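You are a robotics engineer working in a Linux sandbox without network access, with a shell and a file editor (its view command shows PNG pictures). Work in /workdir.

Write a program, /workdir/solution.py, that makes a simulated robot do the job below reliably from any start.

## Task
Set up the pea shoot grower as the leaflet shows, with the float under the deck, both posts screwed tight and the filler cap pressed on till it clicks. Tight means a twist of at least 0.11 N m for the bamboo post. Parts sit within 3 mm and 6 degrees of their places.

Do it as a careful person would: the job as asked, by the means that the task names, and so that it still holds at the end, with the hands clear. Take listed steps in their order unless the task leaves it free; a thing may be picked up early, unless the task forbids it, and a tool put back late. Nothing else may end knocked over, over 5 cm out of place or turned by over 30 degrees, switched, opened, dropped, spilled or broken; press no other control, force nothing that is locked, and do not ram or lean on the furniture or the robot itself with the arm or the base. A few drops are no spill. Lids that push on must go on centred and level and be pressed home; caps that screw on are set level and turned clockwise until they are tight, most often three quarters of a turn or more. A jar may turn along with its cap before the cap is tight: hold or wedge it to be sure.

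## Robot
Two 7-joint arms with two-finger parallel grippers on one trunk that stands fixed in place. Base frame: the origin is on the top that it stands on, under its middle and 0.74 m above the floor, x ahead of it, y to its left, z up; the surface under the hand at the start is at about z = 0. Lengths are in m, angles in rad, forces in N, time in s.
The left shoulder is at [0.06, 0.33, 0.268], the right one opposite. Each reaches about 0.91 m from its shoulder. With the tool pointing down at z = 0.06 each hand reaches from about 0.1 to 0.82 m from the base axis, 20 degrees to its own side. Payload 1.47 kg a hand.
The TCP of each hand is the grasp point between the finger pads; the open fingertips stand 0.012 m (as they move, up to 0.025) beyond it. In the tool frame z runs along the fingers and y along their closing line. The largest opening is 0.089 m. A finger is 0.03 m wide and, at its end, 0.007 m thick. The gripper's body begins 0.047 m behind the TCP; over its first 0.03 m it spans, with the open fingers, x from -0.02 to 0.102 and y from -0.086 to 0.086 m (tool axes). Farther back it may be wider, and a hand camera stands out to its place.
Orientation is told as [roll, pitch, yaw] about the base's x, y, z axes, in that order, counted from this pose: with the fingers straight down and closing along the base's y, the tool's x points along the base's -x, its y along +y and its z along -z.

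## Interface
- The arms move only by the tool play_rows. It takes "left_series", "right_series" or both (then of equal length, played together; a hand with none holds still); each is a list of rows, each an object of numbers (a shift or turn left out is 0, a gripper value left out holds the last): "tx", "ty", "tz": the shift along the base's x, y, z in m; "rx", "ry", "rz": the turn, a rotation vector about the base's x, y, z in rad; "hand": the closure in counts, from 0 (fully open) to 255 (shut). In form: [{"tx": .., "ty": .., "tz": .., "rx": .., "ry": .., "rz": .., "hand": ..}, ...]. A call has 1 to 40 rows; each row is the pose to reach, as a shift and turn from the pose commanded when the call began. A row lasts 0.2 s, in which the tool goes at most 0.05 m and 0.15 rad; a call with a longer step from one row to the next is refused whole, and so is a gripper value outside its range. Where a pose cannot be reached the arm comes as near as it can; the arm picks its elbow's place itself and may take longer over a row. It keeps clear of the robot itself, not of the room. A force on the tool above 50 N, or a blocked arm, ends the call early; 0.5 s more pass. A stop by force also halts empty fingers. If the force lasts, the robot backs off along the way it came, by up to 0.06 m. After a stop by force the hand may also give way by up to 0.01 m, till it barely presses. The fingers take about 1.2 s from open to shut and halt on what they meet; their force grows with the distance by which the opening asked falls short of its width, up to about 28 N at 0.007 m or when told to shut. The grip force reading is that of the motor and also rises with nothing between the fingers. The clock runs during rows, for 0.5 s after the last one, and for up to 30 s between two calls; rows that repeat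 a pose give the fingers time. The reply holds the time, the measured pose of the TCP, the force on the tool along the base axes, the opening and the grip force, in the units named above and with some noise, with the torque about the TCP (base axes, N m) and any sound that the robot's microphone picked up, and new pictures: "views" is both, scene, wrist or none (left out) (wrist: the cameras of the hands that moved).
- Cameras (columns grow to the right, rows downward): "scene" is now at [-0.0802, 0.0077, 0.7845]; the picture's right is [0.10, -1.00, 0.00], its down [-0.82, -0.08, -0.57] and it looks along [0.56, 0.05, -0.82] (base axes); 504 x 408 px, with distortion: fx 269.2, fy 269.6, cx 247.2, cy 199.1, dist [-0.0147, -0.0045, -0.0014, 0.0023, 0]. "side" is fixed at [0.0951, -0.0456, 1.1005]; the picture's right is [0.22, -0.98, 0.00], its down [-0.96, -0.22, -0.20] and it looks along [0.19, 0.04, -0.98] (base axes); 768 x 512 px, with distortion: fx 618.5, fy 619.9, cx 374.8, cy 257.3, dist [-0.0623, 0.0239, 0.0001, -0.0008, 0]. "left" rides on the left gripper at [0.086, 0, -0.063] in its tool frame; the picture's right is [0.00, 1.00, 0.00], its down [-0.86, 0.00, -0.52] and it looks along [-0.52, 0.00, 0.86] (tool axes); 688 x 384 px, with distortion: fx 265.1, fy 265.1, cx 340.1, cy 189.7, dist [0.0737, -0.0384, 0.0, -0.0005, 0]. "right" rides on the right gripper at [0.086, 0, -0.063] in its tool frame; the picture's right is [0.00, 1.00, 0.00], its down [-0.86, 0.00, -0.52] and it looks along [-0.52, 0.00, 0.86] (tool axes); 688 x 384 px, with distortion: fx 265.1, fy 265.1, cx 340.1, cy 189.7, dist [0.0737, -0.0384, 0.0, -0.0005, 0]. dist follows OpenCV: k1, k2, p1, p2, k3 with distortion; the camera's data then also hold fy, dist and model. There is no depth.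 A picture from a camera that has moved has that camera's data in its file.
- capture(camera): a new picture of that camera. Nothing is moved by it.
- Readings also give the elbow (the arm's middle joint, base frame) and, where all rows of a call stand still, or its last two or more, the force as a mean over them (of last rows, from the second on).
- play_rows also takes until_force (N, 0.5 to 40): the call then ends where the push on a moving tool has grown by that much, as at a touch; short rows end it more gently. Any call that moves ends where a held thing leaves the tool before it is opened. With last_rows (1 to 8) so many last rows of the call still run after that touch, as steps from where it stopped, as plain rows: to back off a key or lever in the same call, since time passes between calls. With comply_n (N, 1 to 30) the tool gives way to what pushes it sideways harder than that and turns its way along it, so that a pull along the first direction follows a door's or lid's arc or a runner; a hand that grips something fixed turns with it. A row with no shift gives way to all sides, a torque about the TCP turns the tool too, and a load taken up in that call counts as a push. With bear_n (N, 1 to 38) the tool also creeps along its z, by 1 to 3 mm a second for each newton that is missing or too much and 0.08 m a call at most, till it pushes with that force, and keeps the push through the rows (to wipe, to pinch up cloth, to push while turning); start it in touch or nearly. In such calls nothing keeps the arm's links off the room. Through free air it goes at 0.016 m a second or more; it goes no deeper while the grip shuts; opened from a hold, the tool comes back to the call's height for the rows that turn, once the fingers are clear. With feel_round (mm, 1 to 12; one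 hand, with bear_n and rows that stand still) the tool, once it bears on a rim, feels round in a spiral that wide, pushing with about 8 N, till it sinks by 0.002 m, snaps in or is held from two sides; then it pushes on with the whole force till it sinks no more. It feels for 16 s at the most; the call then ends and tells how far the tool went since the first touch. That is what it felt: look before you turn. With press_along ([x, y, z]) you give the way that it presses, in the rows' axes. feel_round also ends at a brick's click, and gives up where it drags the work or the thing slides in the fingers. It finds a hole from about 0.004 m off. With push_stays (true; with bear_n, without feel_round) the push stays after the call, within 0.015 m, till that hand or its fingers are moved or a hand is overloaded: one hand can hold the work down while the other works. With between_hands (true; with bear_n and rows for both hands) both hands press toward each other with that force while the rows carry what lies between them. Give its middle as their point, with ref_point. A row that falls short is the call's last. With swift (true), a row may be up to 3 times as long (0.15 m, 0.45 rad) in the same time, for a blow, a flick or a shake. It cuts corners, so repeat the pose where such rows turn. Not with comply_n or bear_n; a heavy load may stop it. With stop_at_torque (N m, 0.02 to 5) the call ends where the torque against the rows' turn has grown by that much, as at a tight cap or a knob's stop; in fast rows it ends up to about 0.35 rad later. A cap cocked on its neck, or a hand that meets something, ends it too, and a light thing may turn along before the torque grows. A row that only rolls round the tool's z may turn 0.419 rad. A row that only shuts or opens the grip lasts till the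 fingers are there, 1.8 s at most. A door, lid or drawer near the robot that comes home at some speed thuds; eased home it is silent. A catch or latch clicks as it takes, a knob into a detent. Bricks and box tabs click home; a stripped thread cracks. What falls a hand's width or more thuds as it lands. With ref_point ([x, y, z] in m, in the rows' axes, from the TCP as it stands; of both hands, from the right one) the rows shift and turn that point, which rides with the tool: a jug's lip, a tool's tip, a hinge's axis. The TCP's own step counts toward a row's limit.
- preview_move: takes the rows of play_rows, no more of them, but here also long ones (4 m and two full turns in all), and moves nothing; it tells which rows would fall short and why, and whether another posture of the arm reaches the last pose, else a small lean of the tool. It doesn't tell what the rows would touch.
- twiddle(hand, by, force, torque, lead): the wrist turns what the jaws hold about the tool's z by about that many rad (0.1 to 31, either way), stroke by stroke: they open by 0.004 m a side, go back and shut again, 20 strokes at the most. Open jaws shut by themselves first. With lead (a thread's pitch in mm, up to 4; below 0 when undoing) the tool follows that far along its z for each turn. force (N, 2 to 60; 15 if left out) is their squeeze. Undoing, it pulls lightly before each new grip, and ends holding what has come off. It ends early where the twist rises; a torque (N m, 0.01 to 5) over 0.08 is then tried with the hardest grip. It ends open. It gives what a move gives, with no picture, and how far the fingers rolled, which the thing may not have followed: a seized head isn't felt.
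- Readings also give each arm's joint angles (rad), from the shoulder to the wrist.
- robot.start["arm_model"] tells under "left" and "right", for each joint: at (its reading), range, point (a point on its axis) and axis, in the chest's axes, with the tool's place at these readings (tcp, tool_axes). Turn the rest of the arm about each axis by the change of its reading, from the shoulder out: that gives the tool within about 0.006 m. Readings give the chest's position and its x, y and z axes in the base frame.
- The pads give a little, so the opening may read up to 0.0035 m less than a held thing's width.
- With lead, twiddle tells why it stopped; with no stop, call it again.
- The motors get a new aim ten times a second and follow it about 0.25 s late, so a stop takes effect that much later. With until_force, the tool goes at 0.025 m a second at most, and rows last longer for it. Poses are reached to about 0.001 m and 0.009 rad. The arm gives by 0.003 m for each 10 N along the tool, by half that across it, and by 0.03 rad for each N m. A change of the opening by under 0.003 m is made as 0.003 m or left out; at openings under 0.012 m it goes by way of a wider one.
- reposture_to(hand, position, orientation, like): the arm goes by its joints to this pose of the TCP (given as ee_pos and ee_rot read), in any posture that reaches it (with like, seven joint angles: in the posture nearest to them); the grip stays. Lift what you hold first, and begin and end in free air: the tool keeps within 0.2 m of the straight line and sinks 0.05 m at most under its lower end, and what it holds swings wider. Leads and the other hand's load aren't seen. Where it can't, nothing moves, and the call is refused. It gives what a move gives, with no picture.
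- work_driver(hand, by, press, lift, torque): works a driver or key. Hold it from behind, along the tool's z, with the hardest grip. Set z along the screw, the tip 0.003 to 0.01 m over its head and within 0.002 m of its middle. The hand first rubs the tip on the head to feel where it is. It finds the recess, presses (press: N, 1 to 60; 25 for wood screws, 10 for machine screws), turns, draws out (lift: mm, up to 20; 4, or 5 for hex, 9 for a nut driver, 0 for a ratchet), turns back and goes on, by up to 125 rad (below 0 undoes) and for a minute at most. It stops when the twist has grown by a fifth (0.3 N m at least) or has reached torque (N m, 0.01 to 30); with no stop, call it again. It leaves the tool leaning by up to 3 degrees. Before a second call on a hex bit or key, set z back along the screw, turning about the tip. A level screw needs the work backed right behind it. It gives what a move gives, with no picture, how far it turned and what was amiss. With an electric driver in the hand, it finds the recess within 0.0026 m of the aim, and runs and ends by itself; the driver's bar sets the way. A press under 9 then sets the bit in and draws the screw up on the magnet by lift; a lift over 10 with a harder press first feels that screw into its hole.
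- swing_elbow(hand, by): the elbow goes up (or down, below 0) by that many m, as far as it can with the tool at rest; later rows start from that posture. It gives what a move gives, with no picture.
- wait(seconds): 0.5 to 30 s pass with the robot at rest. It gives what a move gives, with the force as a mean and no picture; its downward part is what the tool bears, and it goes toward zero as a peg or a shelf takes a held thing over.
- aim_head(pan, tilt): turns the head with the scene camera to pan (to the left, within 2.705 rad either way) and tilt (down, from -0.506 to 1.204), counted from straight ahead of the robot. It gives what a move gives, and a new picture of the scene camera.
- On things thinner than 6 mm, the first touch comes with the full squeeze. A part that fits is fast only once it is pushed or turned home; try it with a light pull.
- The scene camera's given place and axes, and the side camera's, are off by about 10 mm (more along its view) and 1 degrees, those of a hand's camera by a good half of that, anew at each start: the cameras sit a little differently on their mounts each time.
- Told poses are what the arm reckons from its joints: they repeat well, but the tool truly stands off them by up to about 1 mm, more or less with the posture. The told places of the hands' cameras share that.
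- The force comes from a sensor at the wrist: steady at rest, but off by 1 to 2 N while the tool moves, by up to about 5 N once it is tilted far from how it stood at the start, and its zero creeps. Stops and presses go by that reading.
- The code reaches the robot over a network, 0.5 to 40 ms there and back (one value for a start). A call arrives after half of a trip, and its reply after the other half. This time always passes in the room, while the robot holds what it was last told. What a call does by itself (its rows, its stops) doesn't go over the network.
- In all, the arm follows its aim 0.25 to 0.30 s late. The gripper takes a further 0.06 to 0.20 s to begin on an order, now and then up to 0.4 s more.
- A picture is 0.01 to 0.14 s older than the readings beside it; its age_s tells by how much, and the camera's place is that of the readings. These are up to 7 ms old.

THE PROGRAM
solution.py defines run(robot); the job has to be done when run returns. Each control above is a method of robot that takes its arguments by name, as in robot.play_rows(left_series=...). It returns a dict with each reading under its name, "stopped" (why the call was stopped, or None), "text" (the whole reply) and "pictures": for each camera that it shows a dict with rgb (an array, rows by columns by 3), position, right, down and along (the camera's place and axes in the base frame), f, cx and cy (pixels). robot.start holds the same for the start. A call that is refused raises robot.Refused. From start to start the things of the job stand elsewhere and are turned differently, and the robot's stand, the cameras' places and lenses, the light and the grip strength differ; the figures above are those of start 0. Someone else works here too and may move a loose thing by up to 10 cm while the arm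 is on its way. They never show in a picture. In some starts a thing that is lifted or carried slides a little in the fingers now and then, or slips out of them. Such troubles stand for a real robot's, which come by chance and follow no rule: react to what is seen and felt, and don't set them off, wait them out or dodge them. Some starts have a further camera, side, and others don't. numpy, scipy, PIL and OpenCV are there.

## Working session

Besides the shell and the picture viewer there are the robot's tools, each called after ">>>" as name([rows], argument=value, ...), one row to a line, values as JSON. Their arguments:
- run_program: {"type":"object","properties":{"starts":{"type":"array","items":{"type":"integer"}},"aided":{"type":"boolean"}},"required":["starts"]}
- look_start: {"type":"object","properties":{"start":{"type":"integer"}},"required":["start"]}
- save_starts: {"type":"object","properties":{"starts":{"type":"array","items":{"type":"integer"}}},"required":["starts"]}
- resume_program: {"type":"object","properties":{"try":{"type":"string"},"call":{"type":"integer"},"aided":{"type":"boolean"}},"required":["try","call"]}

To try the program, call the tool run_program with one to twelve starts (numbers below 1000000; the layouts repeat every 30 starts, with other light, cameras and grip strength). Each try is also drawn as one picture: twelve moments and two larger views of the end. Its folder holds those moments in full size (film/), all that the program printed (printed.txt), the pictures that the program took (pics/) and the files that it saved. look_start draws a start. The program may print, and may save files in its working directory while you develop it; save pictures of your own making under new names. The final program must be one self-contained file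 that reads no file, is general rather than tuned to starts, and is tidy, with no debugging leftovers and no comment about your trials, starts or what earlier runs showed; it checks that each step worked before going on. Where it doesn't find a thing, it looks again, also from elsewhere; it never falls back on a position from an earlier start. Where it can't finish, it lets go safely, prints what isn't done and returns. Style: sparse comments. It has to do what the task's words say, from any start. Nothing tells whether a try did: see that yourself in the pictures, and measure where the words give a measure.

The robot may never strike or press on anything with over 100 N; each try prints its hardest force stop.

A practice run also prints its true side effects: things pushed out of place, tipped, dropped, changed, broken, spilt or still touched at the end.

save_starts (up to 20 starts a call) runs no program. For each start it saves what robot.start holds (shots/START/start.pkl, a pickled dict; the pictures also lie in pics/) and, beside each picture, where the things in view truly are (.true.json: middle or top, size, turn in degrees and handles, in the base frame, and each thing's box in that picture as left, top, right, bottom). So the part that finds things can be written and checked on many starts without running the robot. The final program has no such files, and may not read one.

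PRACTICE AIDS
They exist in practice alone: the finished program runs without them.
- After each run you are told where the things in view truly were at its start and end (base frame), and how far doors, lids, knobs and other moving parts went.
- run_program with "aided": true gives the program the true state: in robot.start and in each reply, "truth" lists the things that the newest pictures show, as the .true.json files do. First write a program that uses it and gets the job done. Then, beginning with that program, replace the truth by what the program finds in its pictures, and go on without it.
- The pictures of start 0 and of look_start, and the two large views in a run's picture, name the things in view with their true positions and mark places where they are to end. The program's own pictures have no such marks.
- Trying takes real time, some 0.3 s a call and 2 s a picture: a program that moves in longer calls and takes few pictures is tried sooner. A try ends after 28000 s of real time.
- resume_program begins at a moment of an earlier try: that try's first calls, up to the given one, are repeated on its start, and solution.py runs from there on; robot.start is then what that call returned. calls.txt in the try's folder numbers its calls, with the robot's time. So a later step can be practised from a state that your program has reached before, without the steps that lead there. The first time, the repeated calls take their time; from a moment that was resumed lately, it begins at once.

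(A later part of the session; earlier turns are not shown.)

```bash
cd /workdir && ls && wc -l src/*.py && cat src/10_geometry.py src/20_parts.py
```

```text
dev
pics
runs
shots
solution.py
src
start0
tmp
   94 src/10_geometry.py
   80 src/20_parts.py
  178 src/30_vision.py
   80 src/32_search.py
   60 src/35_mount.py
  157 src/40_arm.py
   87 src/50_plan.py
  445 src/60_job.py
 1181 total
"""Assembles the pea shoot grower in the order of its leaflet."""
from copy import copy
from itertools import combinations, product

import cv2
import numpy as np
from scipy.optimize import least_squares
from scipy.spatial import ConvexHull
from scipy.spatial.transform import Rotation, Slerp

MM = 0.001
UP = np.array([0.0, 0.0, 1.0])
DOWN = np.diag([-1.0, 1.0, -1.0])


def frame(p=(0, 0, 0), R=None):
    T = np.eye(4)
    T[:3, 3] = p
    if R is not None:
        T[:3, :3] = R
    return T


def spin(vector):
    return Rotation.from_rotvec(vector).as_matrix()


def flat(x, y, z=0.0, yaw=0.0):
    return frame((x, y, z), spin(UP * yaw))


def moved(T, x=0.0, y=0.0, z=0.0):
    return frame((x, y, z)) @ T


def apply(T, points):
    return np.asarray(points, float) @ T[:3, :3].T + T[:3, 3]


def inverse(T):
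    return frame(-T[:3, :3].T @ T[:3, 3], T[:3, :3].T)


def wrap(angle):
    return (angle + np.pi) % (2 * np.pi) - np.pi


def unit(v):
    return v / (np.linalg.norm(v, axis=-1, keepdims=True) + 1e-12)


def heading(T):
    return np.arctan2(T[1, 0] - T[0, 1], T[0, 0] + T[1, 1])


def tilt(T):
    return np.arccos(np.clip(T[2, 2], -1, 1))


def gap(A, B):
    return np.linalg.norm(A[:2, 3] - B[:2, 3])


def swing(a, b):
    """The least rotation that takes direction a to direction b."""
    axis = np.cross(a, b)
    return spin(unit(axis) * np.arctan2(np.linalg.norm(axis), np.dot(a, b)))


def tool_axes(yaw, lean=0.0):
    """Fingers down and the camera facing yaw; lean tips the wrist toward the camera's side."""
    return spin(UP * yaw) @ spin([0, -lean, 0]) @ DOWN


def fingertip(opening):
    return np.interp(opening / MM, [0, 14, 30, 47, 68, 89], [24, 24.7, 24.3, 22.6, 18.5, 12]) * MM


def tips(tool, opening):
    """The height of the fingertips' lowest corner."""
    return apply(tool, [[x, 0, fingertip(opening)] for x in (-0.015, 0.015)])[:, 2].min()


def box(x0, x1, y0, y1, z0, z1):
    return np.array([(x, y, z) for x in (x0, x1) for y in (y0, y1) for z in (z0, z1)]) * MM


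def ring(r, z, x=0.0, y=0.0, n=48):
    a = np.arange(n) * 2 * np.pi / n
    return np.c_[x + r * np.cos(a), y + r * np.sin(a), np.full(n, z)] * MM


def lathe(*profile, x=0.0, y=0.0):
    return np.vstack([ring(r, z, x, y) for r, z in profile])


class Part:
    """A part's shape as convex solids and upright holes (mm), and its looks.

    colour: log R/G, log G/B and log brightness of the first solid against the table's wood.
    hue: the direction in log RGB in which the part exceeds what is around it.
    ways: in how many turns about its axis it is the same.
    faint: the solids that show no clear outline; glass: further ones that hide nothing."""

    def __init__(self, name, solids, colour, spread, hue, ways=24, holes=(), faint=(), glass=(), lowest=-1):
        self.name, self.solids, self.holes, self.faint, self.lowest, self.ways = name, solids, holes, faint, lowest, ways
        self.colour, self.spread, self.hue = np.array(colour), np.array(spread), np.array(hue, float)
        self.bulk = solids + list(glass)
        self.corners = np.vstack(self.bulk)
        self.height = self.corners[:, 2].max()
        self.round = ways > 2
        self.cloud = thinned(np.vstack([edge_points(s) for s in self.bulk]))
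        self.inner, self.outer = probe_points(self)


def edge_points(solid):
    hull = ConvexHull(solid)
    points = []
    for i, (face, others) in enumerate(zip(hull.simplices, hull.neighbors)):
        for k in np.flatnonzero((others > i) & (hull.equations[others, :3] @ hull.equations[i, :3] < 0.9999)):
            a, b = solid[np.delete(face, k)]
            points.append(np.linspace(a, b, 2 + int(np.linalg.norm(a - b) / 0.004)))
    return np.vstack(points)


def thinned(points, cell=0.004):
    return points[np.unique(np.round(points / cell), axis=0, return_index=True)[1]]


def probe_points(part):
    """Points that should show the part's colour, and points beside it that should not."""
    inner, outer = [], []
    for solid in part.solids if part.lowest > 0 else part.solids[:1]:
        middle, half = (solid.max(0) + solid.min(0)) / 2, np.ptp(solid, axis=0) / 2
        points = edge_points(solid)
        points = points[points[:, 2] >= (part.lowest * MM if part.round else solid[:, 2].max())] - middle
        points = points[np.random.default_rng(0).integers(len(points), size=20 if inner else 50)]
        inner.append(middle + points * np.maximum(0.2, 1 - np.array([3, 3, 2 * part.round]) * MM / half))
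        outer.append(middle + points * (1 + np.array([6, 6, 0]) * MM / half))
    for x, y, r, _, top in part.holes:
        inner.append(ring(r + 4, top, x, y, int(r / 3) + 1))
        outer.append(ring(max(r - 6, 0), top, x, y, int(r / 3) + 1))
    return np.vstack(inner), np.vstack(outer)


POT_SEATS = [(x, 14.0) for x in (-77.5, 0.0, 77.5)]
STUDS = [(x, 72.8) for x in (-100.0, 100.0)]
STEM, NECK = (38.8, -32.0), (-38.8, -30.5)

TROUGH = Part("trough", [box(-127.7, 127.7, -57.7, 57.7, 0, 70), box(85, 114.7, 53, 87.7, 0, 69), box(-114.7, -85, 53, 87.7, 0, 69)],
              (-0.40, -0.22, -0.3), (0.1, 0.12, 0.8), (-1, 1, 0), ways=1, lowest=60)
TROUGH.cloud = np.vstack([TROUGH.cloud, edge_points(box(-122, 122, -52, 52, 60, 70))] + [ring(4, 85, x, y, 6) for x, y in STUDS])
DECK = Part("deck", [box(-120.8, 120.8, -50.8, 50.8, 0, 4), lathe((11, 4), (11, 22), x=NECK[0], y=NECK[1])],
            (-0.14, -0.26, 0.3), (0.1, 0.12, 0.45), (1, 0.5, 0), ways=1, faint=(1,),
            holes=[(x, y, 23.3, 0, 4) for x, y in POT_SEATS] + [(*STEM, 5.5, 0, 4), (*NECK, 8.6, 22, 22)])
RAIL = Part("rail", [box(-115.8, 115.8, -11.8, 11.8, 0, 12)], (0.08, 0.2, -0.1), (0.1, 0.15, 0.6), (1, 0, -0.5), ways=2,
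            holes=[(x, 0, 5.4, 12, 12) for x, _ in STUDS])
FLOAT = Part("float", [lathe((2.5, 24), (2.5, 78), (1, 82)), lathe((11.8, 0), (11.8, 22.5))],
             (0.72, -0.28, -0.8), (0.3, 0.22, 0.6), (1, -0.4, -0.3))
CAP = Part("filler cap", [lathe((15.4, 0), (15.4, 15))], (-0.62, -0.78, -0.4), (0.15, 0.14, 0.6), (-1, 0, 1))
POST = Part("post", [lathe((10.9, 0), (10.9, 114)), lathe((4.5, 114), (4.5, 128), (2.5, 132))],
            (0.1, 0.2, -0.4), (0.1, 0.15, 0.6), (1, 0, -1))
POT = Part("pot", [lathe((16.4, 0), (21.3, 45)), lathe((26.9, 45), (26.9, 55), (26, 56))],
           (-0.16, -0.32, -2.0), (0.16, 0.2, 0.7), (-0.3, -0.3, -0.4))
SEEDLING = Part("seedling", [lathe((12, 0), (18, 46), (16, 50)), lathe((3, 50), (14, 68), (8, 75))],
                (0.07, -0.1, -1.0), (0.12, 0.16, 0.5), (1, -1, 0), faint=(1,))
DOME = Part("dome", [lathe((7, 65), (8.8, 76.5), (7.3, 78))], (-0.57, 0.48, -0.2), (0.14, 0.25, 0.5), (0, 1, -1),
            glass=[lathe((30.5, 0), (30.5, 45), (21.5, 64))])
GLASS = Part("dome", [lathe((30.3, 1.3), (30.5, 45))], DOME.colour, DOME.spread, (-1, 0, 2.5))

SEATED = {DECK: Part("deck", DECK.solids, DECK.colour, DECK.spread, DECK.hue, ways=1, faint=(0, 1), holes=DECK.holes),
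          POT: Part("pot", POT.solids[1:], POT.colour, POT.spread, POT.hue),
          SEEDLING: Part("seedling", [lathe((17.5, 46), (16, 50)), lathe((2, 50), (12, 68), (6, 75))],
                         SEEDLING.colour, SEEDLING.spread, (1, -0.2, -0.2), faint=(1,))}
```

```bash
cd /workdir && cat src/60_job.py
```

```text
class Step:
    """A part and its seat on the part of an earlier step.

    Heights above the seat (mm): hover, at which it is carried there; touch, at which it first bears;
    rim, which the fingertips cannot pass."""

    def __init__(self, part, on, seat, hover, touch=0.0, rim=-np.inf):
        self.part, self.on, self.seat = part, on, frame(np.array(seat) * MM)
        self.hover, self.touch, self.rim = hover * MM, touch * MM, rim * MM
        self.home = on.home @ self.seat if on else self.seat

    def fall(self, grasp):
        """How far above the seat the part has to be let go."""
        return max(self.rim - tips(grasp, HOLDS[self.part].width), 0.0)


BASE = Step(TROUGH, None, (0, 0, 0), 0)
LID = Step(DECK, BASE, (0, 0, 65), 35)
POTS = [Step(POT, LID, (*xy, -40.3), 53) for xy in POT_SEATS]
STEPS = ([Step(FLOAT, BASE, (*STEM, 8), 31), LID, Step(CAP, LID, (*NECK, 11.3), 22, touch=1.5)]
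         + [Step(POST, BASE, (*xy, 72), 26, touch=4.2) for xy in STUDS] + POTS
         + [Step(SEEDLING, pot, (0, 0, 3.8), 62, rim=54) for pot in POTS]
         + [Step(DOME, pot, (0, 0, 44.3), 42) for pot in POTS] + [Step(RAIL, BASE, (0, STUDS[0][1], 188), 26)])

PARK = (0.36, 0.40, 0.33, 0.6)
OVER_MIDDLE = [(0.34, 0.02, 0.28, 0.0, -0.4), (0.38, 0.0, 0.30, 2.6, -0.3)]
OVER_TRAY = [(0.40, 0.33, 0.28, 2.9), (0.33, 0.33, 0.28, 1.57, -0.4)]
BESIDE_TRAY = [(0.36, 0.44, 0.30, 0.6, -0.3), (0.34, 0.20, 0.30, 1.2, -0.4)]
AT_LEAFLET = [(0.44, 0.12, 0.28, 0.1, 0, 0.2), (0.44, -0.06, 0.21, -0.2), (0.44, -0.03, 0.21, 0.4, 0, 0.45), (0.46, -0.04, 0.26, 0.9, 0, 0.1),
              (0.47, 0.0, 0.22, 1.57, 0, 0.5), (0.46, 0.1, 0.28, 2.2, 0, 0.6), (0.46, 0.03, 0.22, 2.7, 0, 0.8)]
KIT = {"left": (DECK, RAIL, FLOAT, CAP, POST), "right": (POT, SEEDLING, DOME)}
HEIGHTS = {DECK: (0.020, 0.003), RAIL: (0.012, 0.003)}
SEATED_GAP = 0.0028


class Job:
    def __init__(self, robot):
        self.robot = robot
        self.arms = [Arm(robot, "left"), Arm(robot, "right")]
        self.arm, self.load, self.inspector = self.arms[1], None, None
        self.loose, self.fitted, self.tried, self.board = [], {}, [], np.zeros((0, 3))

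    def things(self, without=None):
        return [t for t in list(self.fitted.values()) + self.loose if t is not without]

    def cloud(self, without=None):
        return np.vstack([self.board] + [apply(t.pose, t.part.cloud) for t in self.things(without)])

    def seat(self, step):
        return self.fitted[step.on].pose @ step.seat

    def target(self, step):
        """The seat, drawn a little toward its place on the trough so that the parts' play does not add up."""
        seat = self.seat(step)
        off = (self.fitted[BASE].pose @ step.home - seat)[:2, 3]
        return moved(seat, *unit(off) * min(np.linalg.norm(off) / 2, 0.0007) * (step.part is not CAP))

    def way(self, goal, opening=0.0):
        solids = [apply(self.load.held, s) for s in self.load.part.bulk] if self.load else []
        return route(self.arm, goal, self.cloud(self.load), max(self.arm.opening, opening), solids)

    def visit(self, goal, opening=OPEN):
        return self.arm.look(*self.way(goal, opening), opening=opening)

    def overview(self, viewpoints):
        return [self.visit(self.arm.viewpoint(*p)) for p in viewpoints]

    def park(self):
        self.arm.move(*self.way(self.arm.viewpoint(*PARK)))

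    def use(self, arm):
        if arm is not self.arm:
            self.park()
            self.arm = arm

    def prepare(self):
        """Calibrates each hand's camera and finds the leaflet, the trough and the parts."""
        for arm in self.arms:
            arm.unwind()
        self.arms[0].move(self.arms[0].viewpoint(*PARK))
        for arm in self.arms[::-1]:
            self.use(arm)
            views = [arm.look(arm.viewpoint(*p)) for p in OVER_MIDDLE[:1] + AT_LEAFLET + OVER_TRAY]
            arm.mount, doubt, marks = solve_mount(views)
            print('MOUNT', arm.side, arm.mount * 1000, doubt * 1000, len(marks))  #D
            if doubt > 0.002:
                raise Failed("the hand's camera could not be calibrated")
            self.board = max(self.board, leaning_board(marks), key=len)
            arm.wood = wood_tone(views[:1] + views[-2:])
            for view in views:
                view.wood = arm.wood
            self.level(self.find_trough(views[:1]))
            for view in views:
                view.remount(arm.mount)
            self.survey(views[-2:], KIT[arm.side])

    def find_trough(self, views):
        """Searches for the trough, also from other places. Returns the views that show it."""
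        for viewpoints in ((), OVER_MIDDLE, BESIDE_TRAY):
            views = self.overview(viewpoints) or views
            for T in search(TROUGH, views, standing(TROUGH, 0), (0.12, 0.55, -0.3, 0.35)):
                self.fitted.setdefault(BASE, Thing(TROUGH, T))
                self.shift(BASE, moved(T, z=-T[2, 3]))
                return views
        raise Failed("the trough was not found")

    def level(self, views):
        """Corrects the camera's place along the fingers so that the trough stands on the table."""
        T, share = best_fit(TROUGH, around(self.fitted[BASE].pose, 0.005), views, [0.003, 0.003, 0.002, 0, 0, 0.02])
        print('  level', show(T), 'share %.2f' % share)  #D
        if share > 0.8:
            self.arm.mount[:3] += CAMERA[2, :3] * np.clip(T[2, 3], -0.003, 0.003) / -views[0].tool[2, 2]

    def survey(self, views, kit):
        """Finds the loose parts of these kinds on the present arm's side."""
        area = (0.1, 0.6, *sorted((-0.05 * self.arm.sign, 0.68 * self.arm.sign)))
        for part in kit:
            count = sum(step.part is part and step not in self.fitted for step in STEPS)
            known, self.loose = [t for t in self.loose if t.part is part], [t for t in self.loose if t.part is not part]
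            if count:
                rests = [T for z in HEIGHTS.get(part, (0.004,)) for T in standing(part, z)]
                clear = [view.without(t for t in self.things() if not t.part.round or t not in self.loose) for view in views]
                found = [Thing(part, T) for T in search(part, clear, rests, area, count)]
                self.loose += (found + [t for t in known if all(gap(t.pose, f.pose) > 0.02 for f in found)])[:count]
        print('  loose', *['\n    %s %s' % (t.part.name, show(t.pose)) for t in self.loose if t.part in kit])  #D

    def shift(self, step, pose):
        """Moves a fitted part, and all that rests on it, to where it was seen."""
        change = pose @ inverse(self.fitted[step].pose)
        self.fitted[step].pose = pose
        for other, thing in self.fitted.items():
            if other.on is step:
                self.shift(other, change @ thing.pose)

    def uncovered(self, view, step):
        """The view without the fitted parts that may cover this one."""
        return view.without(t for s, t in self.fitted.items() if s not in (step, step.on) and t.part not in (TROUGH, DECK, FLOAT))

    def track(self, step, view, slack):
        """Updates the places of a fitted part and of those under it. Tells how well the best of them was seen."""
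        seen = self.track(step.on, view, slack) if step.on else 0.0
        thing = self.fitted[step]
        start = thing.pose if step.on else moved(thing.pose, z=-thing.pose[2, 3])
        starts = around(start, 0.005) if slack > 0.003 and not step.on else [start]
        T, share = best_fit(thing.look, starts, [self.uncovered(view, step)],
                            [slack, slack, 0 if step.on else MM / 2, 0, 0, 0 if thing.part.round else 6 * slack], (4 + 1000 * slack, 3, 2, 2))
        print('  track', thing.part.name, show(inverse(self.seat(step)) @ T if step.on else T), 'share %.2f' % share, 'moved %.1f' % (gap(T, thing.pose) * 1000))  #D
        if share > 0.5 and gap(T, thing.pose) < max(3 * slack, 0.003):
            self.shift(step, T)
        return max(share, seen)

    def inspect(self):
        """Looks straight down on the trough and updates its place."""
        for _ in range(3):
            trough = self.fitted[BASE].pose
            body, cloud, poses = Body(finger_solids(OPEN) + palm_solids(OPEN)), self.cloud(), []
            for k, height in product((1, 3), (0.27, 0.3, 0.33, 0.36)):
                R = tool_axes(heading(trough) + k * np.pi / 2, -0.5)
                T = frame(trough[:3, 3] + UP * height - R @ CAMERA[:3, 3], R)
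                poses.append((strain(self.arm, T) + 10 * height + 9 * (body.clearance(T, cloud) < 0.016), T))
            poses = [T for _, T in sorted(poses, key=lambda p: p[0])]
            view = self.visit(next((T for T in poses if self.arm.reaches(T)), poses[0]))
            if self.track(LID if LID in self.fitted else BASE, view, 0.004) > 0.65:
                self.inspector = self.arm
                return view
            self.find_trough([view])
        raise Failed("the trough was not found")

    def plan(self, step, thing):
        """Picks the arm, and the tool's poses for taking the thing and for letting it go."""
        hold = HOLDS[thing.part]
        for arm in sorted(self.arms, key=lambda a: np.linalg.norm(thing.pose[:2, 3] - a.shoulder)):
            self.use(arm)
            if self.inspector is not arm:
                self.inspect()
            plans, cloud = [], self.cloud(thing)
            for turn, lean in product(hold.turns, (0, 0.15, -0.15, 0.3, -0.3, 0.45)):
                grasp = hold.grasp(turn, lean)
                seat = moved(self.seat(step), z=step.fall(grasp))
                picks = ranked_poses(arm, thing.part, thing.pose, grasp, hold.wide, cloud, self.tried)
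                places = ranked_poses(arm, thing.part, seat, grasp, hold.loose, cloud) if picks else []
                odd = 2 * abs(lean) + 3 * abs(np.sin(turn - hold.turns[0]))
                plans += [(a + b + odd + 0.04 * abs(arm.twist(A) - arm.twist(B)), A, B) for (a, A), (b, B) in product(picks[:6], places[:6])]
            plans.sort(key=lambda p: p[0])
            for cost, A, B in plans[::1 + len(plans) // 15]:
                print('  plan %.2f' % cost, arm.side, show(A @ frame(R=DOWN)), show(B @ frame(R=DOWN)))  #D
                if arm.reaches(moved(A, z=0.06), A, moved(B, z=step.hover), B):
                    self.tried.append(A)
                    return A, B
        raise Failed("no way to take it")

    def over(self, thing, tool):
        """The tool raised until its fingertips are clear of the thing."""
        top = apply(thing.pose, thing.part.corners)[:, 2].max()
        return moved(tool, z=np.round(top + 0.022 - tips(tool, HOLDS[thing.part].width), 3))

    def reach_down(self, tool):
        """Brings the open fingers straight down to the pose, feeling for what is in the way."""
        arm, above = self.arm, self.arm.snapped(tool)
        arm.move(moved(above, z=arm.pose[2, 3] - above[2, 3] - 0.012))
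        arm.move(arm.snapped(tool), stride=0.004, until_force=4)
        if np.linalg.norm(arm.pose[:3, 3] - tool[:3, 3]) > 0.003:
            raise Failed("the fingers did not get there")

    def take(self, thing, tool):
        arm, part, hold = self.arm, thing.part, HOLDS[thing.part]
        grasp = inverse(thing.pose) @ tool
        view = self.visit(self.over(thing, tool), hold.wide)
        turn = 0 if part.round else 0.02
        T, share = fit(part, thing.pose, [view], [0.003, 0.003, 0.001, turn, turn, turn], (8, 5, 3, 2, 2))
        print('  close look', show(T), 'share %.2f colour %.2f moved %.1f' % (share, colour_score(part, T, [view]), gap(T, thing.pose) * 1000))  #D
        if share < 0.5 or gap(T, thing.pose) > 0.008:
            self.loose.remove(thing)
            raise Failed("it is no longer where it was seen")
        thing.pose = thing.home = T
        self.reach_down(T @ grasp)
        arm.clasp(hold)
        if not arm.holds(hold):
            raise Failed("the fingers did not close on it")
        thing.held = inverse(arm.pose) @ T
        thing.held[1, 3] -= apply(thing.held, hold.point)[1]
        self.load, arm.heard = thing, ""

    def see_load(self, view):
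        """Finds the held part in the picture: it may have slid or swung between the pads."""
        thing, part, axes = self.load, self.load.part, view.tool[:3, :3]
        T = view.tool @ thing.held
        pivot = apply(T, HOLDS[part].point + UP * 0.008)
        starts = [nudged(T, np.r_[axes[:, 2] * slide, axes[:, 1] * pitch], pivot)
                  for slide, pitch in product((0, 0.005), (0,) if part.round else (0, -0.08, 0.08))]
        pose, share = best_fit(part, starts, [view], [MM, MM / 2, MM, 0.01, 0.03, 0.01 * (not part.round)], (8, 5, 3, 2, 2), pivot, axes)
        if part is DOME:
            starts = [nudged(pose, np.r_[0, 0, 0, axes[:, 0] * roll], pivot) for roll in (0, -0.04, 0.04, -0.08, 0.08)]
            pose = best_fit(GLASS, starts, [view], [0, 0, 0, 0.02, 0.02, 0], (4, 3, 2, 2), pivot, axes)[0]
        held = inverse(view.tool) @ pose
        print('  in hand', ((held @ inverse(thing.held)) @ np.r_[apply(inverse(view.tool), pivot), 1] - np.r_[apply(inverse(view.tool), pivot), 1])[:3].round(4) * 1000, np.degrees(turn_between(thing.held, held)).round(1), 'share %.2f' % share)  #D
        if share < 0.33:
            raise Failed("it is not in the fingers as it should be")
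        thing.pose, thing.held = pose, held

    def aim(self, seat):
        """The tool pose that has the held part at the seat."""
        part, held = self.load.part, self.load.held
        off, period = wrap(heading(self.arm.pose @ held) - heading(seat)), 2 * np.pi / part.ways
        tool = seat @ flat(0, 0, 0, off if part.round else np.round(off / period) * period) @ inverse(held)
        return self.arm.snapped(tool, held[:3, 3])

    def lower(self, seat, past):
        """Lowers the held part until it bears, giving way to where an edge pushes it. Tells its height over the seat."""
        arm, free = self.arm, self.arm.reading("contact_force")
        for _ in range(4):
            tool = self.aim(seat)
            arm.move(moved(tool, z=np.round(arm.pose[2, 3] - tool[2, 3], 3) + MM))
            arm.move(moved(self.aim(seat), z=-past), stride=0.0015, until_force=3.5)
            print('  lowered to', show(inverse(seat) @ arm.pose @ self.load.held))  #D
            height, push = (arm.pose @ self.load.held)[2, 3] - seat[2, 3], (arm.reading("contact_force") - free)[:2]
            if height < SEATED_GAP or np.linalg.norm(push) < 0.6:
                break
            seat = moved(seat, *unit(push) * 0.0012)
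        return height

    def lies_flat(self, seat):
        """Whether both ends of a long part have come down: it can pivot in the fingers when one end catches."""
        self.see_load(self.arm.look())
        slab = self.load.part.solids[0]
        highest = apply(self.load.pose, slab[slab[:, 2] == 0])[:, 2].max() - seat[2, 3]
        print('  highest %.1f' % (highest * 1000))  #D
        return highest < 0.0045

    def hover(self, step, view):
        """Lines the held part up over its seat, by the hand's camera."""
        arm, long = self.arm, not step.part.round
        for _ in range(4):
            self.see_load(view)
            if self.track(step.on, view.without([self.load]), MM / 3 if long else MM) < 0.3 and not long:
                raise Failed("its seat is not to be seen")
            tool = self.aim(moved(self.target(step), z=step.hover))
            if np.linalg.norm((tool - arm.pose)[:3, 3]) < 0.005 and np.linalg.norm(turn_between(tool, arm.pose)) < 0.04:
                return
            view = arm.look(tool)
        raise Failed("it cannot be lined up")

    def bring(self, step, tool):
        arm = self.arm
        view = arm.look(*self.way(moved(tool, z=step.hover - step.fall(inverse(self.load.held)))), stride=0.03)
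        for offset in around(frame(), 0.0016):
            self.hover(step, view)
            fall, above = step.fall(inverse(self.load.held)), arm.pose
            seat = moved(self.target(step) @ offset, z=fall + step.touch)
            height = self.lower(seat, 0 if fall else 0.005)
            if -0.004 < height < SEATED_GAP and (step.part.round or self.lies_flat(seat)):
                return
            view = arm.look(moved(arm.pose, z=above[2, 3] - arm.pose[2, 3]), stride=0.01)
        raise Failed("it does not go onto its seat")

    def back_off(self, thing):
        return self.arm.look(moved(self.over(thing, self.arm.pose), z=0.015), stride=0.015)

    def release(self):
        """Opens the fingers and looks from above the part."""
        thing, self.load = self.load, None
        thing.pose = self.arm.pose @ thing.held
        self.arm.grip(HOLDS[thing.part].loose)
        return self.back_off(thing)

    def stand_over(self, step, grasp, opening):
        """Brings the handier arm upright over a fitted part. Returns the tool pose of that grasp on it."""
        def tool(arm):
            p = self.seat(step)[:3, 3] + UP * step.touch
            return flat(*p, arm.azimuth(p) + np.pi + 1.3) @ grasp

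        self.use(min(self.arms, key=lambda a: strain(a, tool(a)) + (a is not self.arm)))
        self.track(step.on, self.visit(self.over(self.fitted[step], tool(self.arm)), opening), 0.002)
        return tool(self.arm)

    def press(self, step):
        """Presses the cap with the shut fingertips until it clicks."""
        if "snap" not in self.arm.heard:
            tool = self.stand_over(step, frame(UP * (CAP.height + fingertip(0) + 0.002), DOWN), HOLDS[CAP].loose)
            self.arm.grip(0)
            self.reach_down(tool)
        arm = self.arm
        for force in (16, 27, 38, 38):
            if "snap" not in arm.heard:
                arm.play([{}] * 10, bear_n=force, press_along=[0, 0, -1])
        view = arm.look(moved(arm.pose, z=0.035), stride=0.01, opening=HOLDS[CAP].wide)
        if "snap" not in arm.heard:
            raise Failed("it did not click")
        return view

    def screw(self, step):
        """Turns the post until the twist rises; one that binds early is taken off its thread again."""
        hold = HOLDS[POST]
        self.reach_down(self.stand_over(step, hold.grasp(0, 0), hold.wide))
        arm, post = self.arm, self.fitted[step]
        reply = arm.read(self.robot.twiddle(hand=arm.side, by=28.8, force=30, torque=0.17, lead=1.25))
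        post.turned += reply["fingers rolled"]
        tight = "torque" in (reply["stopped"] or "")
        if tight and post.turned < 10:
            arm.read(self.robot.twiddle(hand=arm.side, by=-post.turned - 2, force=30, lead=-1.25))
            arm.grip(hold.loose)
            post.turned, tight = 0.0, False
        view = self.back_off(post)
        if not tight:
            raise Failed("it did not tighten")
        return view

    def sits(self, step, view, lift):
        """Whether the picture shows the part on its seat."""
        thing = self.fitted[step]
        self.track(step.on, view, 0.002)
        seat = moved(self.seat(step), z=lift)
        seat = seat @ flat(0, 0, 0, np.pi * (thing.part.ways == 2 and seat[:3, 0] @ thing.pose[:3, 0] < 0))
        T, share = fit(thing.look, seat, [self.uncovered(view, step)], [0.002, 0.002, 0, 0, 0, 0.01 * (not thing.part.round)])
        print('  CHECK flat', show(inverse(seat) @ T), 'share %.2f colour %.2f' % (share, colour_score(thing.look, T, [self.uncovered(view, step)])))  #D
        thing.pose = T if share > 0.5 and gap(T, seat) < 0.003 else seat
        return share > 0.35 and gap(T, seat) < 0.004

    def confirm(self, step, view, lift=0.0):
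        if not self.sits(step, view or self.inspect(), lift) and not self.sits(step, self.inspect(), lift):
            del self.fitted[step]
            raise Failed("it is not seen on its seat")

    def install(self, step):
        if step not in self.fitted:
            thing = min((t for t in self.loose if t.part is step.part), key=lambda t: abs(t.pose[1, 3]), default=None)
            if thing is None:
                raise Failed("it is not among the parts seen")
            pick, place = self.plan(step, thing)
            self.take(thing, pick)
            self.bring(step, place)
            view = self.release()
            self.loose.remove(thing)
            self.fitted[step], thing.look = thing, SEATED.get(step.part, step.part)
            self.confirm(step, None if step.part in (FLOAT, DECK) else view, step.touch)
        if step.part is CAP:
            self.confirm(step, self.press(step))
        if step.part is POST:
            self.confirm(step, self.screw(step))
        if step.part is POST or step is STEPS[-2]:
            self.inspector = None

    def let_go(self):
        """Takes a part that is still held back to where it stood, and lifts the hand clear."""
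        arm, thing = self.arm, self.load
        if thing and arm.holds(HOLDS[thing.part]):
            arm.move(*self.way(moved(thing.home @ inverse(thing.held), z=0.025)), stride=0.03)
            self.lower(thing.home, 0.002 if HOLDS[thing.part].soft else 0.008)
            self.release()
            thing.pose = thing.home
            return
        if thing:
            self.loose.remove(thing)
        self.load = None
        if arm.reading("gripper_force") > 0.5 and arm.opening > 0.003:
            arm.grip(arm.opening + 0.008)
        if arm.pose[2, 3] < 0.25:
            arm.move(moved(arm.pose, z=0.05), stride=0.015)

    def look_again(self, step):
        """Looks for the loose parts anew: over the part's own tray, and from elsewhere if it is not there."""
        kit = next(kit for kit in KIT.values() if step.part in kit)
        for arm, viewpoints in product(sorted(self.arms, key=lambda a: KIT[a.side] != kit), (OVER_TRAY, BESIDE_TRAY)):
            self.use(arm)
            self.survey(self.overview(viewpoints), kit)
            if any(t.part is step.part for t in self.loose):
                return
        raise Failed("it was not found")

    def work(self, step):
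        self.tried = []
        for attempt in range(6):
            try:
                if attempt:
                    self.let_go()
                    self.inspector = None
                    if step not in self.fitted:
                        self.look_again(step)
                return self.install(step)
            except (Failed, self.robot.Refused) as trouble:
                print(f"{step.part.name}: {trouble}")
                builtins.print(f"t{self.arm.reply['t']:.0f} {step.part.name}: {trouble}"[:70])  #D
        raise Failed(f"gave up on the {step.part.name}")


def run(robot):
    job, todo = Job(robot), list(STEPS)
    try:
        job.prepare()
        while todo:
            print('==', todo[0].part.name)  #D
            dump(job)  #D
            job.work(todo[0])
            todo.pop(0)
        job.inspect()  #D
    except (Failed, robot.Refused) as trouble:
        print(f"Stopped: {trouble}. Not done: {', '.join(step.part.name for step in todo)}.")
        say(f"Stopped: {trouble}. Not done: {len(todo)}")  #D
    for clear in (job.let_go, job.park):
        try:
            clear()
        except (Failed, robot.Refused) as trouble:
            print(f"The hand is not clear: {trouble}")
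```

```bash
cd /workdir && cat src/30_vision.py src/32_search.py src/35_mount.py
```

```text
CAMERA = frame((0.086, 0, -0.063), [[0, -0.8557, -0.5175], [1, 0, 0], [0, -0.5175, 0.8557]])


class View:
    """A picture with its camera. mount corrects the told place (shift and turn, camera axes)."""

    def __init__(self, picture, mount=np.zeros(6), opening=None):
        self.rgb = np.asarray(picture["rgb"])
        self.image = cv2.GaussianBlur(self.rgb.astype(np.float32), (0, 0), 0.6)
        u, _, vt = np.linalg.svd(np.array([picture[k] for k in ("right", "down", "along")], float).T)
        self.told = frame(picture["position"], u @ vt)
        self.tool = self.told @ inverse(CAMERA)
        self.f = np.array([picture["f"], picture.get("fy", picture["f"])], float)
        self.c = np.array([picture["cx"], picture["cy"]], float)
        self.dist = np.array(picture.get("dist", np.zeros(5)), float)
        self.remount(mount)
        self.clear = np.zeros(self.rgb.shape[:2], np.uint8)
        self.clear[2:-2, 2:-2] = 1
        if opening is not None:
            self.hide(finger_solids(opening), self.tool, 3)

    def remount(self, mount):
        self.pose = self.told @ frame(mount[:3], spin(mount[3:]))
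        self.eye = self.pose[:3, 3]

    def normalised(self, points):
        q = (points - self.eye) @ self.pose[:3, :3]
        return q[..., :2] / np.maximum(q[..., 2:], 0.005)

    def project(self, points):
        q = self.normalised(np.asarray(points, float))
        x, y = q[..., 0], q[..., 1]
        k1, k2, p1, p2, k3 = self.dist
        r = np.minimum(x * x + y * y, 2.4)
        g = 1 + r * (k1 + r * (k2 + r * k3))
        bent = np.stack([x * g + 2 * p1 * x * y + p2 * (r + 2 * x * x), y * g + p1 * (r + 2 * y * y) + 2 * p2 * x * y], -1)
        return np.clip(bent * self.f + self.c, -1e4, 1e4)

    def bearings(self, pixels):
        K = np.array([[self.f[0], 0, self.c[0]], [0, self.f[1], self.c[1]], [0, 0, 1]])
        q = cv2.undistortPointsIter(np.asarray(pixels, float).reshape(-1, 1, 2), K, self.dist, None, None, (3, 30, 1e-9))
        return unit(np.c_[q.reshape(-1, 2), np.ones(len(q))])

    def hide(self, solids, T, margin=3):
        for solid in solids:
            hull = cv2.convexHull(np.round(self.project(apply(T, solid))).astype(np.int32))
            cv2.fillConvexPoly(self.clear, hull, 0)
            cv2.polylines(self.clear, [hull], True, 0, 2 * margin)
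        return self

    def without(self, things):
        view = copy(self)
        view.clear = self.clear.copy()
        for thing in things:
            view.hide(thing.look.solids, thing.pose)
        return view

    def sees(self, pixels):
        h, w = self.clear.shape
        u, v = np.round(pixels[..., 0]).astype(int), np.round(pixels[..., 1]).astype(int)
        return self.clear[np.clip(v, 0, h - 1), np.clip(u, 0, w - 1)] > 0

    def sample(self, pixels, image=None):
        image = self.image if image is None else image
        q = pixels.reshape(-1, 2).astype(np.float32)
        q = np.r_[q, np.zeros((-len(q) % 1024, 2), np.float32)].reshape(-1, 1024, 2)
        values = cv2.remap(image, q, None, cv2.INTER_LINEAR, borderMode=cv2.BORDER_REPLICATE)
        return values.reshape((-1,) + image.shape[2:])[:pixels.size // 2].reshape(pixels.shape[:-1] + image.shape[2:])


def finger_solids(opening):
    w, tip = opening / MM / 2, fingertip(opening) / MM
    one = [box(-16, 16, w, w + 7, tip - 18, tip - 1), box(-16, 16, w, w + 12, tip - 42, tip - 17),
           np.r_[box(-16, 16, w, w + 17, tip - 42, tip - 40), box(-16, 16, w - 4, w + 40, -44, -42)]]
    return one + [s * [1, -1, 1] for s in one]


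def outline(part, T, view, spacing=3.0):
    """Points of the part's visible outline (its own frame), their pixels and outward picture normals."""
    plane = [view.normalised(apply(T, s)) * view.f for s in part.solids]
    corners = [cv2.convexHull(p.astype(np.float32), returnPoints=False)[:, 0] for p in plane]
    points, tangents = [], []
    for i, (solid, p, k) in enumerate(zip(part.solids, plane, corners)):
        k = np.r_[k, k[0]]
        run = np.r_[0, np.cumsum(np.linalg.norm(np.diff(p[k], axis=0), axis=1))]
        s = np.linspace(0, run[-1], int(np.clip(run[-1] / spacing, 12, 400)), endpoint=False)
        j = np.searchsorted(run, s, "right") - 1
        a, b = solid[k[j]], solid[k[j + 1]]
        P = a + (b - a) * ((s - run[j]) / (run[j + 1] - run[j]))[:, None]
        q = view.normalised(apply(T, P)) * view.f
        keep = np.full(len(P), i not in part.faint)
        for other, (po, ko) in enumerate(zip(plane, corners)):
            if other != i:
                sides = unit(np.roll(po[ko], -1, 0) - po[ko]) @ [[0, -1], [1, 0]]
                keep &= (q @ sides.T - (sides * po[ko]).sum(1)).max(1) > 1.0
        points.append(P[keep])
        tangents.append(unit(b - a)[keep])
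    eye = apply(inverse(T), view.eye)
    for x, y, r, bottom, top in part.holes:
        P = ring(r, top, x, y, int(np.clip(3 * r, 20, 60)))
        inward = unit(np.c_[[x * MM, y * MM] - P[:, :2], np.zeros(len(P))])
        P[((eye - P) * inward).sum(1) > 0, 2] = bottom * MM
        points.append(P)
        tangents.append(np.cross(inward, UP) * np.sign(eye[2] - top * MM))
    P, tangents = np.vstack(points), np.vstack(tangents)
    pixels = view.project(apply(T, P))
    along = unit(view.project(apply(T, P + 1e-4 * tangents)) - pixels)
    keep = view.sees(pixels) & (P[:, 2] >= part.lowest * MM)
    return P[keep], pixels[keep], along[keep] @ [[0, -1], [1, 0]]


def edge_matches(part, T, view, reach):
    """For each outline point, the nearby edge whose inner side has more of the part's hue, and its weight."""
    P, pixels, normals = outline(part, T, view)
    if not len(P):
        return P, pixels, normals, np.zeros(0)
    steps = np.arange(-reach - 1.5, reach + 1.6, 0.5)
    line = pixels[:, None] + steps[None, :, None] * normals[:, None]
    across = (normals @ [[0, 1], [-1, 0]])[:, None]
    colour = sum(view.sample(line + k * across) for k in (-1, 0, 1)) / 3
    slope = np.linalg.norm(colour[:, 3:-1] - colour[:, 1:-3], axis=2)
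    before, here, after = slope[:, :-2], slope[:, 1:-1], slope[:, 2:]
    tint = np.log((colour[:, :-6] + 6) / (colour[:, 6:] + 6)) @ part.hue
    strength = here * (here >= before) * (here > after) * np.clip(tint / 0.3, 0, 1)
    best = np.arange(len(P)), np.argmax(strength * np.exp(-0.7 * (steps[3:-3] / reach) ** 2), 1)
    between = (before - after)[best] / np.minimum((before - 2 * here + after)[best], -1e-6)
    offset = steps[3 + best[1]] + 0.25 * np.clip(between, -1, 1)
    return P, pixels + offset[:, None] * normals, normals, np.clip((strength[best] - 1) / 5, 0, 1)


def nudged(T, step, pivot):
    R = spin(step[3:])
    return frame(pivot - R @ pivot + step[:3], R) @ T


def fit(part, T, views, slack, reaches=(6, 4, 2.5, 2, 2), pivot=None, axes=np.eye(3)):
    """Moves the part onto the pictures' edges. slack: likely shift (m) and turn (rad) along axes.

    Returns the pose and the share of the outline that then lies on an edge."""
    slack = np.array(slack, float)
    basis = np.kron(np.eye(2), axes)[:, slack > 0] * slack[slack > 0]
    pivot = T[:3, 3] if pivot is None else pivot
    x = np.zeros(basis.shape[1])
    for reach in reaches:
        found = [(v,) + edge_matches(part, nudged(T, basis @ x, pivot), v, reach) for v in views]
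        weight = np.concatenate([m[4] for m in found])
        if weight.sum() < 6:
            return T, 0.0

        def misfit(x):
            pose = nudged(T, basis @ x, pivot)
            return np.concatenate([((v.project(apply(pose, P)) - at) * n).sum(1) for v, P, at, n, _ in found])

        for _ in range(4):
            e = misfit(x)
            J = np.array([(misfit(x + 1e-3 * d) - e) / 1e-3 for d in np.eye(len(x))]).T
            w = weight / (1 + (e / (0.3 * reach)) ** 2) ** 2
            x -= np.linalg.solve(J.T * w @ J + 3 * np.eye(len(x)), J.T * w @ e + 3 * x)
    return nudged(T, basis @ x, pivot), float(np.mean(np.minimum(2 * weight, 1) * (np.abs(misfit(x)) < 1.2)))


def best_fit(part, starts, views, slack, *options):
    """The best of the fits from several starts; a later one has to be clearly better."""
    pose, best = starts[0], 0.0
    for T in starts:
        guess, share = fit(part, T, views, slack, *options)
        if share > best + 0.05:
            pose, best = guess, share
        if best > 0.88:
            break
    return pose, best


def around(T, step):
    along, across = spin(UP * heading(T)).T[:2] * step
    return [T] + [moved(T, *shift) for shift in (along, -along, across, -across)]


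def tones(rgb):
    r, g, b = np.moveaxis(np.log(rgb + 4), -1, 0)
    return np.stack([r - g, g - b, (r + g + b) / 3], -1)


def wood_tone(views):
    """The table's colour, against which the parts' colours are given."""
    table = np.mgrid[0.05:0.6:0.01, -0.65:0.65:0.01, 0:1].reshape(3, -1).T
    seen = np.vstack([tones(v.sample(p[v.sees(p)])) for v in views for p in [v.project(table)]])
    warmth = seen[:, 0] + seen[:, 1]
    return np.median(seen[warmth >= np.percentile(warmth, 65)], 0)


def likeness(part, view):
    return (1 + (((tones(view.image) - view.wood - part.colour) / part.spread) ** 2).sum(-1) / 6).astype(np.float32) ** -3


def colour_score(part, T, views):
    means = []
    for points in (part.inner, part.outer):
        pixels = [v.project(apply(T, points)) for v in views]
        values = np.concatenate([v.sample(p, likeness(part, v))[v.sees(p)] for v, p in zip(views, pixels)])
        means.append(values.sum() / (len(values) + 5))
    return means[0] - 0.7 * means[1]


def colour_peaks(part, views, rests, area, count, cell=0.0025):
    """The poses, from rests shifted over area (x0, x1, y0, y1), at which the colours suit the part best."""
    pad = int(np.abs(part.corners).max() * 1.15 / cell) + 4
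    xs, ys = (np.arange(area[i] - pad * cell, area[i + 1] + pad * cell, cell) for i in (0, 2))
    nx, ny = len(xs) - 2 * pad, len(ys) - 2 * pad
    maps, layers = [likeness(part, v) for v in views], {}

    def layer(z):
        if z not in layers:
            plane = np.stack(np.broadcast_arrays(xs[:, None], ys, z * MM), -1)
            pixels = [v.project(plane) for v in views]
            layers[z] = sum(np.float32([v.sample(p, m), np.ones(p.shape[:2])] * v.sees(p)) for v, p, m in zip(views, pixels, maps))
        return layers[z]

    def mean(points):
        total = np.zeros((2, nx, ny), np.float32)
        for (i, j), z in zip(np.round(points[:, :2] / cell).astype(int) + pad, np.round(points[:, 2] / 0.006) * 6):
            total += layer(z)[:, i:i + nx, j:j + ny]
        return total[0] / (total[1] + 0.15 * len(points))

    scores = np.array([mean(apply(T, part.inner)) - 0.7 * mean(apply(T, part.outer)) for T in rests])
    best, peaks = scores.max(0), []
    for _ in range(count):
        i, j = np.unravel_index(np.argmax(best), best.shape)
        if best[i, j] < 0.08:
            break
        peaks.append(moved(rests[np.argmax(scores[:, i, j])], xs[i + pad], ys[j + pad]))
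        best[max(i - 7, 0):i + 8, max(j - 7, 0):j + 8] = 0
    return peaks


def standing(part, z):
    return [flat(0, 0, z, yaw) for yaw in ([0] if part.round else np.arange(0, 2 * np.pi / part.ways, 0.07))]


def search(part, views, rests, area, count=1):
    """Finds up to count parts of a kind in the views, the surest first."""
    found = []
    for T in colour_peaks(part, views, rests, area, count + 3):
        guesses = [T, T @ flat(0, 0, 0, np.pi)] if part.ways == 1 else [T]
        for T in guesses:
            turn = 0.0 if part.round and tilt(T) < 0.3 else 0.06
            T, share = best_fit(part, around(T, 0.008), views, [0.008, 0.008, 0.002 * (len(views) > 1), 0, 0, turn], (8, 5, 3, 2, 2))
            colour = colour_score(part, T, views)
            print('    cand', part.name, show(T), 'share %.2f colour %.2f' % (share, colour))  #D
            if share > 0.45 and colour > 0.15:
                found.append((share + colour, T))
    poses = []
    for _, T in sorted(found, key=lambda f: -f[0]):
        if all(gap(T, other) > 0.022 for other in poses):
            poses.append(T)
    return poses[:count]


def shared_features(views):
    """For each pair of views, the bearings of the marks that both show."""
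    sift = cv2.SIFT_create(contrastThreshold=0.012, enable_precise_upscale=True)
    marks = [sift.detectAndCompute(cv2.cvtColor(v.rgb, cv2.COLOR_RGB2GRAY), None) for v in views]
    pairs = []
    for (u, (ku, du)), (v, (kv, dv)) in combinations(zip(views, marks), 2):
        if min(len(ku), len(kv)) < 2:
            continue
        alike = [a for a, b in cv2.BFMatcher().knnMatch(du, dv, k=2) if a.distance < 0.72 * b.distance]
        pixels = np.array([ku[m.queryIdx].pt + kv[m.trainIdx].pt for m in alike]).reshape(-1, 4)
        pixels = pixels[np.linalg.norm(pixels[:, :2] - pixels[:, 2:], axis=1) > 6]
        if len(pixels) > 3:
            pairs.append((u, v, u.bearings(pixels[:, :2]), v.bearings(pixels[:, 2:])))
    return pairs


def solve_mount(views):
    """The camera's mount at which rays to the same marks meet, its doubt (m), and the marks."""
    pairs = shared_features(views)
    if not pairs:
        return np.zeros(6), np.inf, np.zeros((0, 3))

    def rays(mount):
        for view in views:
            view.remount(mount)
        return [np.vstack(c) for c in zip(*[(a @ u.pose[:3, :3].T, b @ v.pose[:3, :3].T, 0 * a + u.eye, 0 * a + v.eye)
                                            for u, v, a, b in pairs])]

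    def misses(mount):
        a, b, p, q = rays(mount)
        na, nb = np.cross(q - p, a), np.cross(q - p, b)
        return views[0].f[0] * (na * b).sum(1) / np.sqrt((na ** 2 + nb ** 2).sum(1) + 1e-12)

    mount = np.zeros(6)
    for scale in (3, 1, 0.4):
        result = least_squares(lambda m: np.r_[misses(m), 40 * m], mount, loss="cauchy", f_scale=scale, x_scale=0.01)
        mount = result.x
    doubt = 0.4 * np.sqrt(np.trace(np.linalg.pinv(result.jac.T @ result.jac)[:3, :3]))
    a, b, p, q = rays(mount)
    normal = np.cross(a, b)
    depth = (np.cross(q - p, b) * normal).sum(1) / ((normal ** 2).sum(1) + 1e-12)
    good = (np.abs(misses(mount)) < 0.7) & (np.linalg.norm(normal, axis=1) > 0.15) & (depth > 0.05)
    return mount, doubt, (p + a * depth[:, None])[good]


def leaning_board(marks):
    """Points that fill the sloping plane on which most marks lie: the leaflet."""
    marks = marks[(marks[:, 0] > 0.45) & (marks[:, 2] > 0.02)]
    if len(marks) < 20:
        return np.zeros((0, 3))
    trios = marks[np.random.default_rng(0).integers(len(marks), size=(300, 3))]
    normals = unit(np.cross(trios[:, 1] - trios[:, 0], trios[:, 2] - trios[:, 0]))
    on = np.abs(marks @ normals.T - (normals * trios[:, 0]).sum(1)) < 0.004
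    marks = marks[on[:, np.argmax(on.sum(0) * (np.abs(normals[:, 0]) > 0.5))]]
    slope = np.linalg.lstsq(np.c_[marks[:, 1:], np.ones(len(marks))], marks[:, 0], rcond=None)[0]
    low, high = np.percentile(marks[:, 1], [0.5, 99.5])
    y, z = np.mgrid[low - 0.05:high + 0.05:0.008, 0:0.32:0.008].reshape(2, -1)
    return np.c_[slope[0] * y + slope[1] * z + slope[2], y, z]
```

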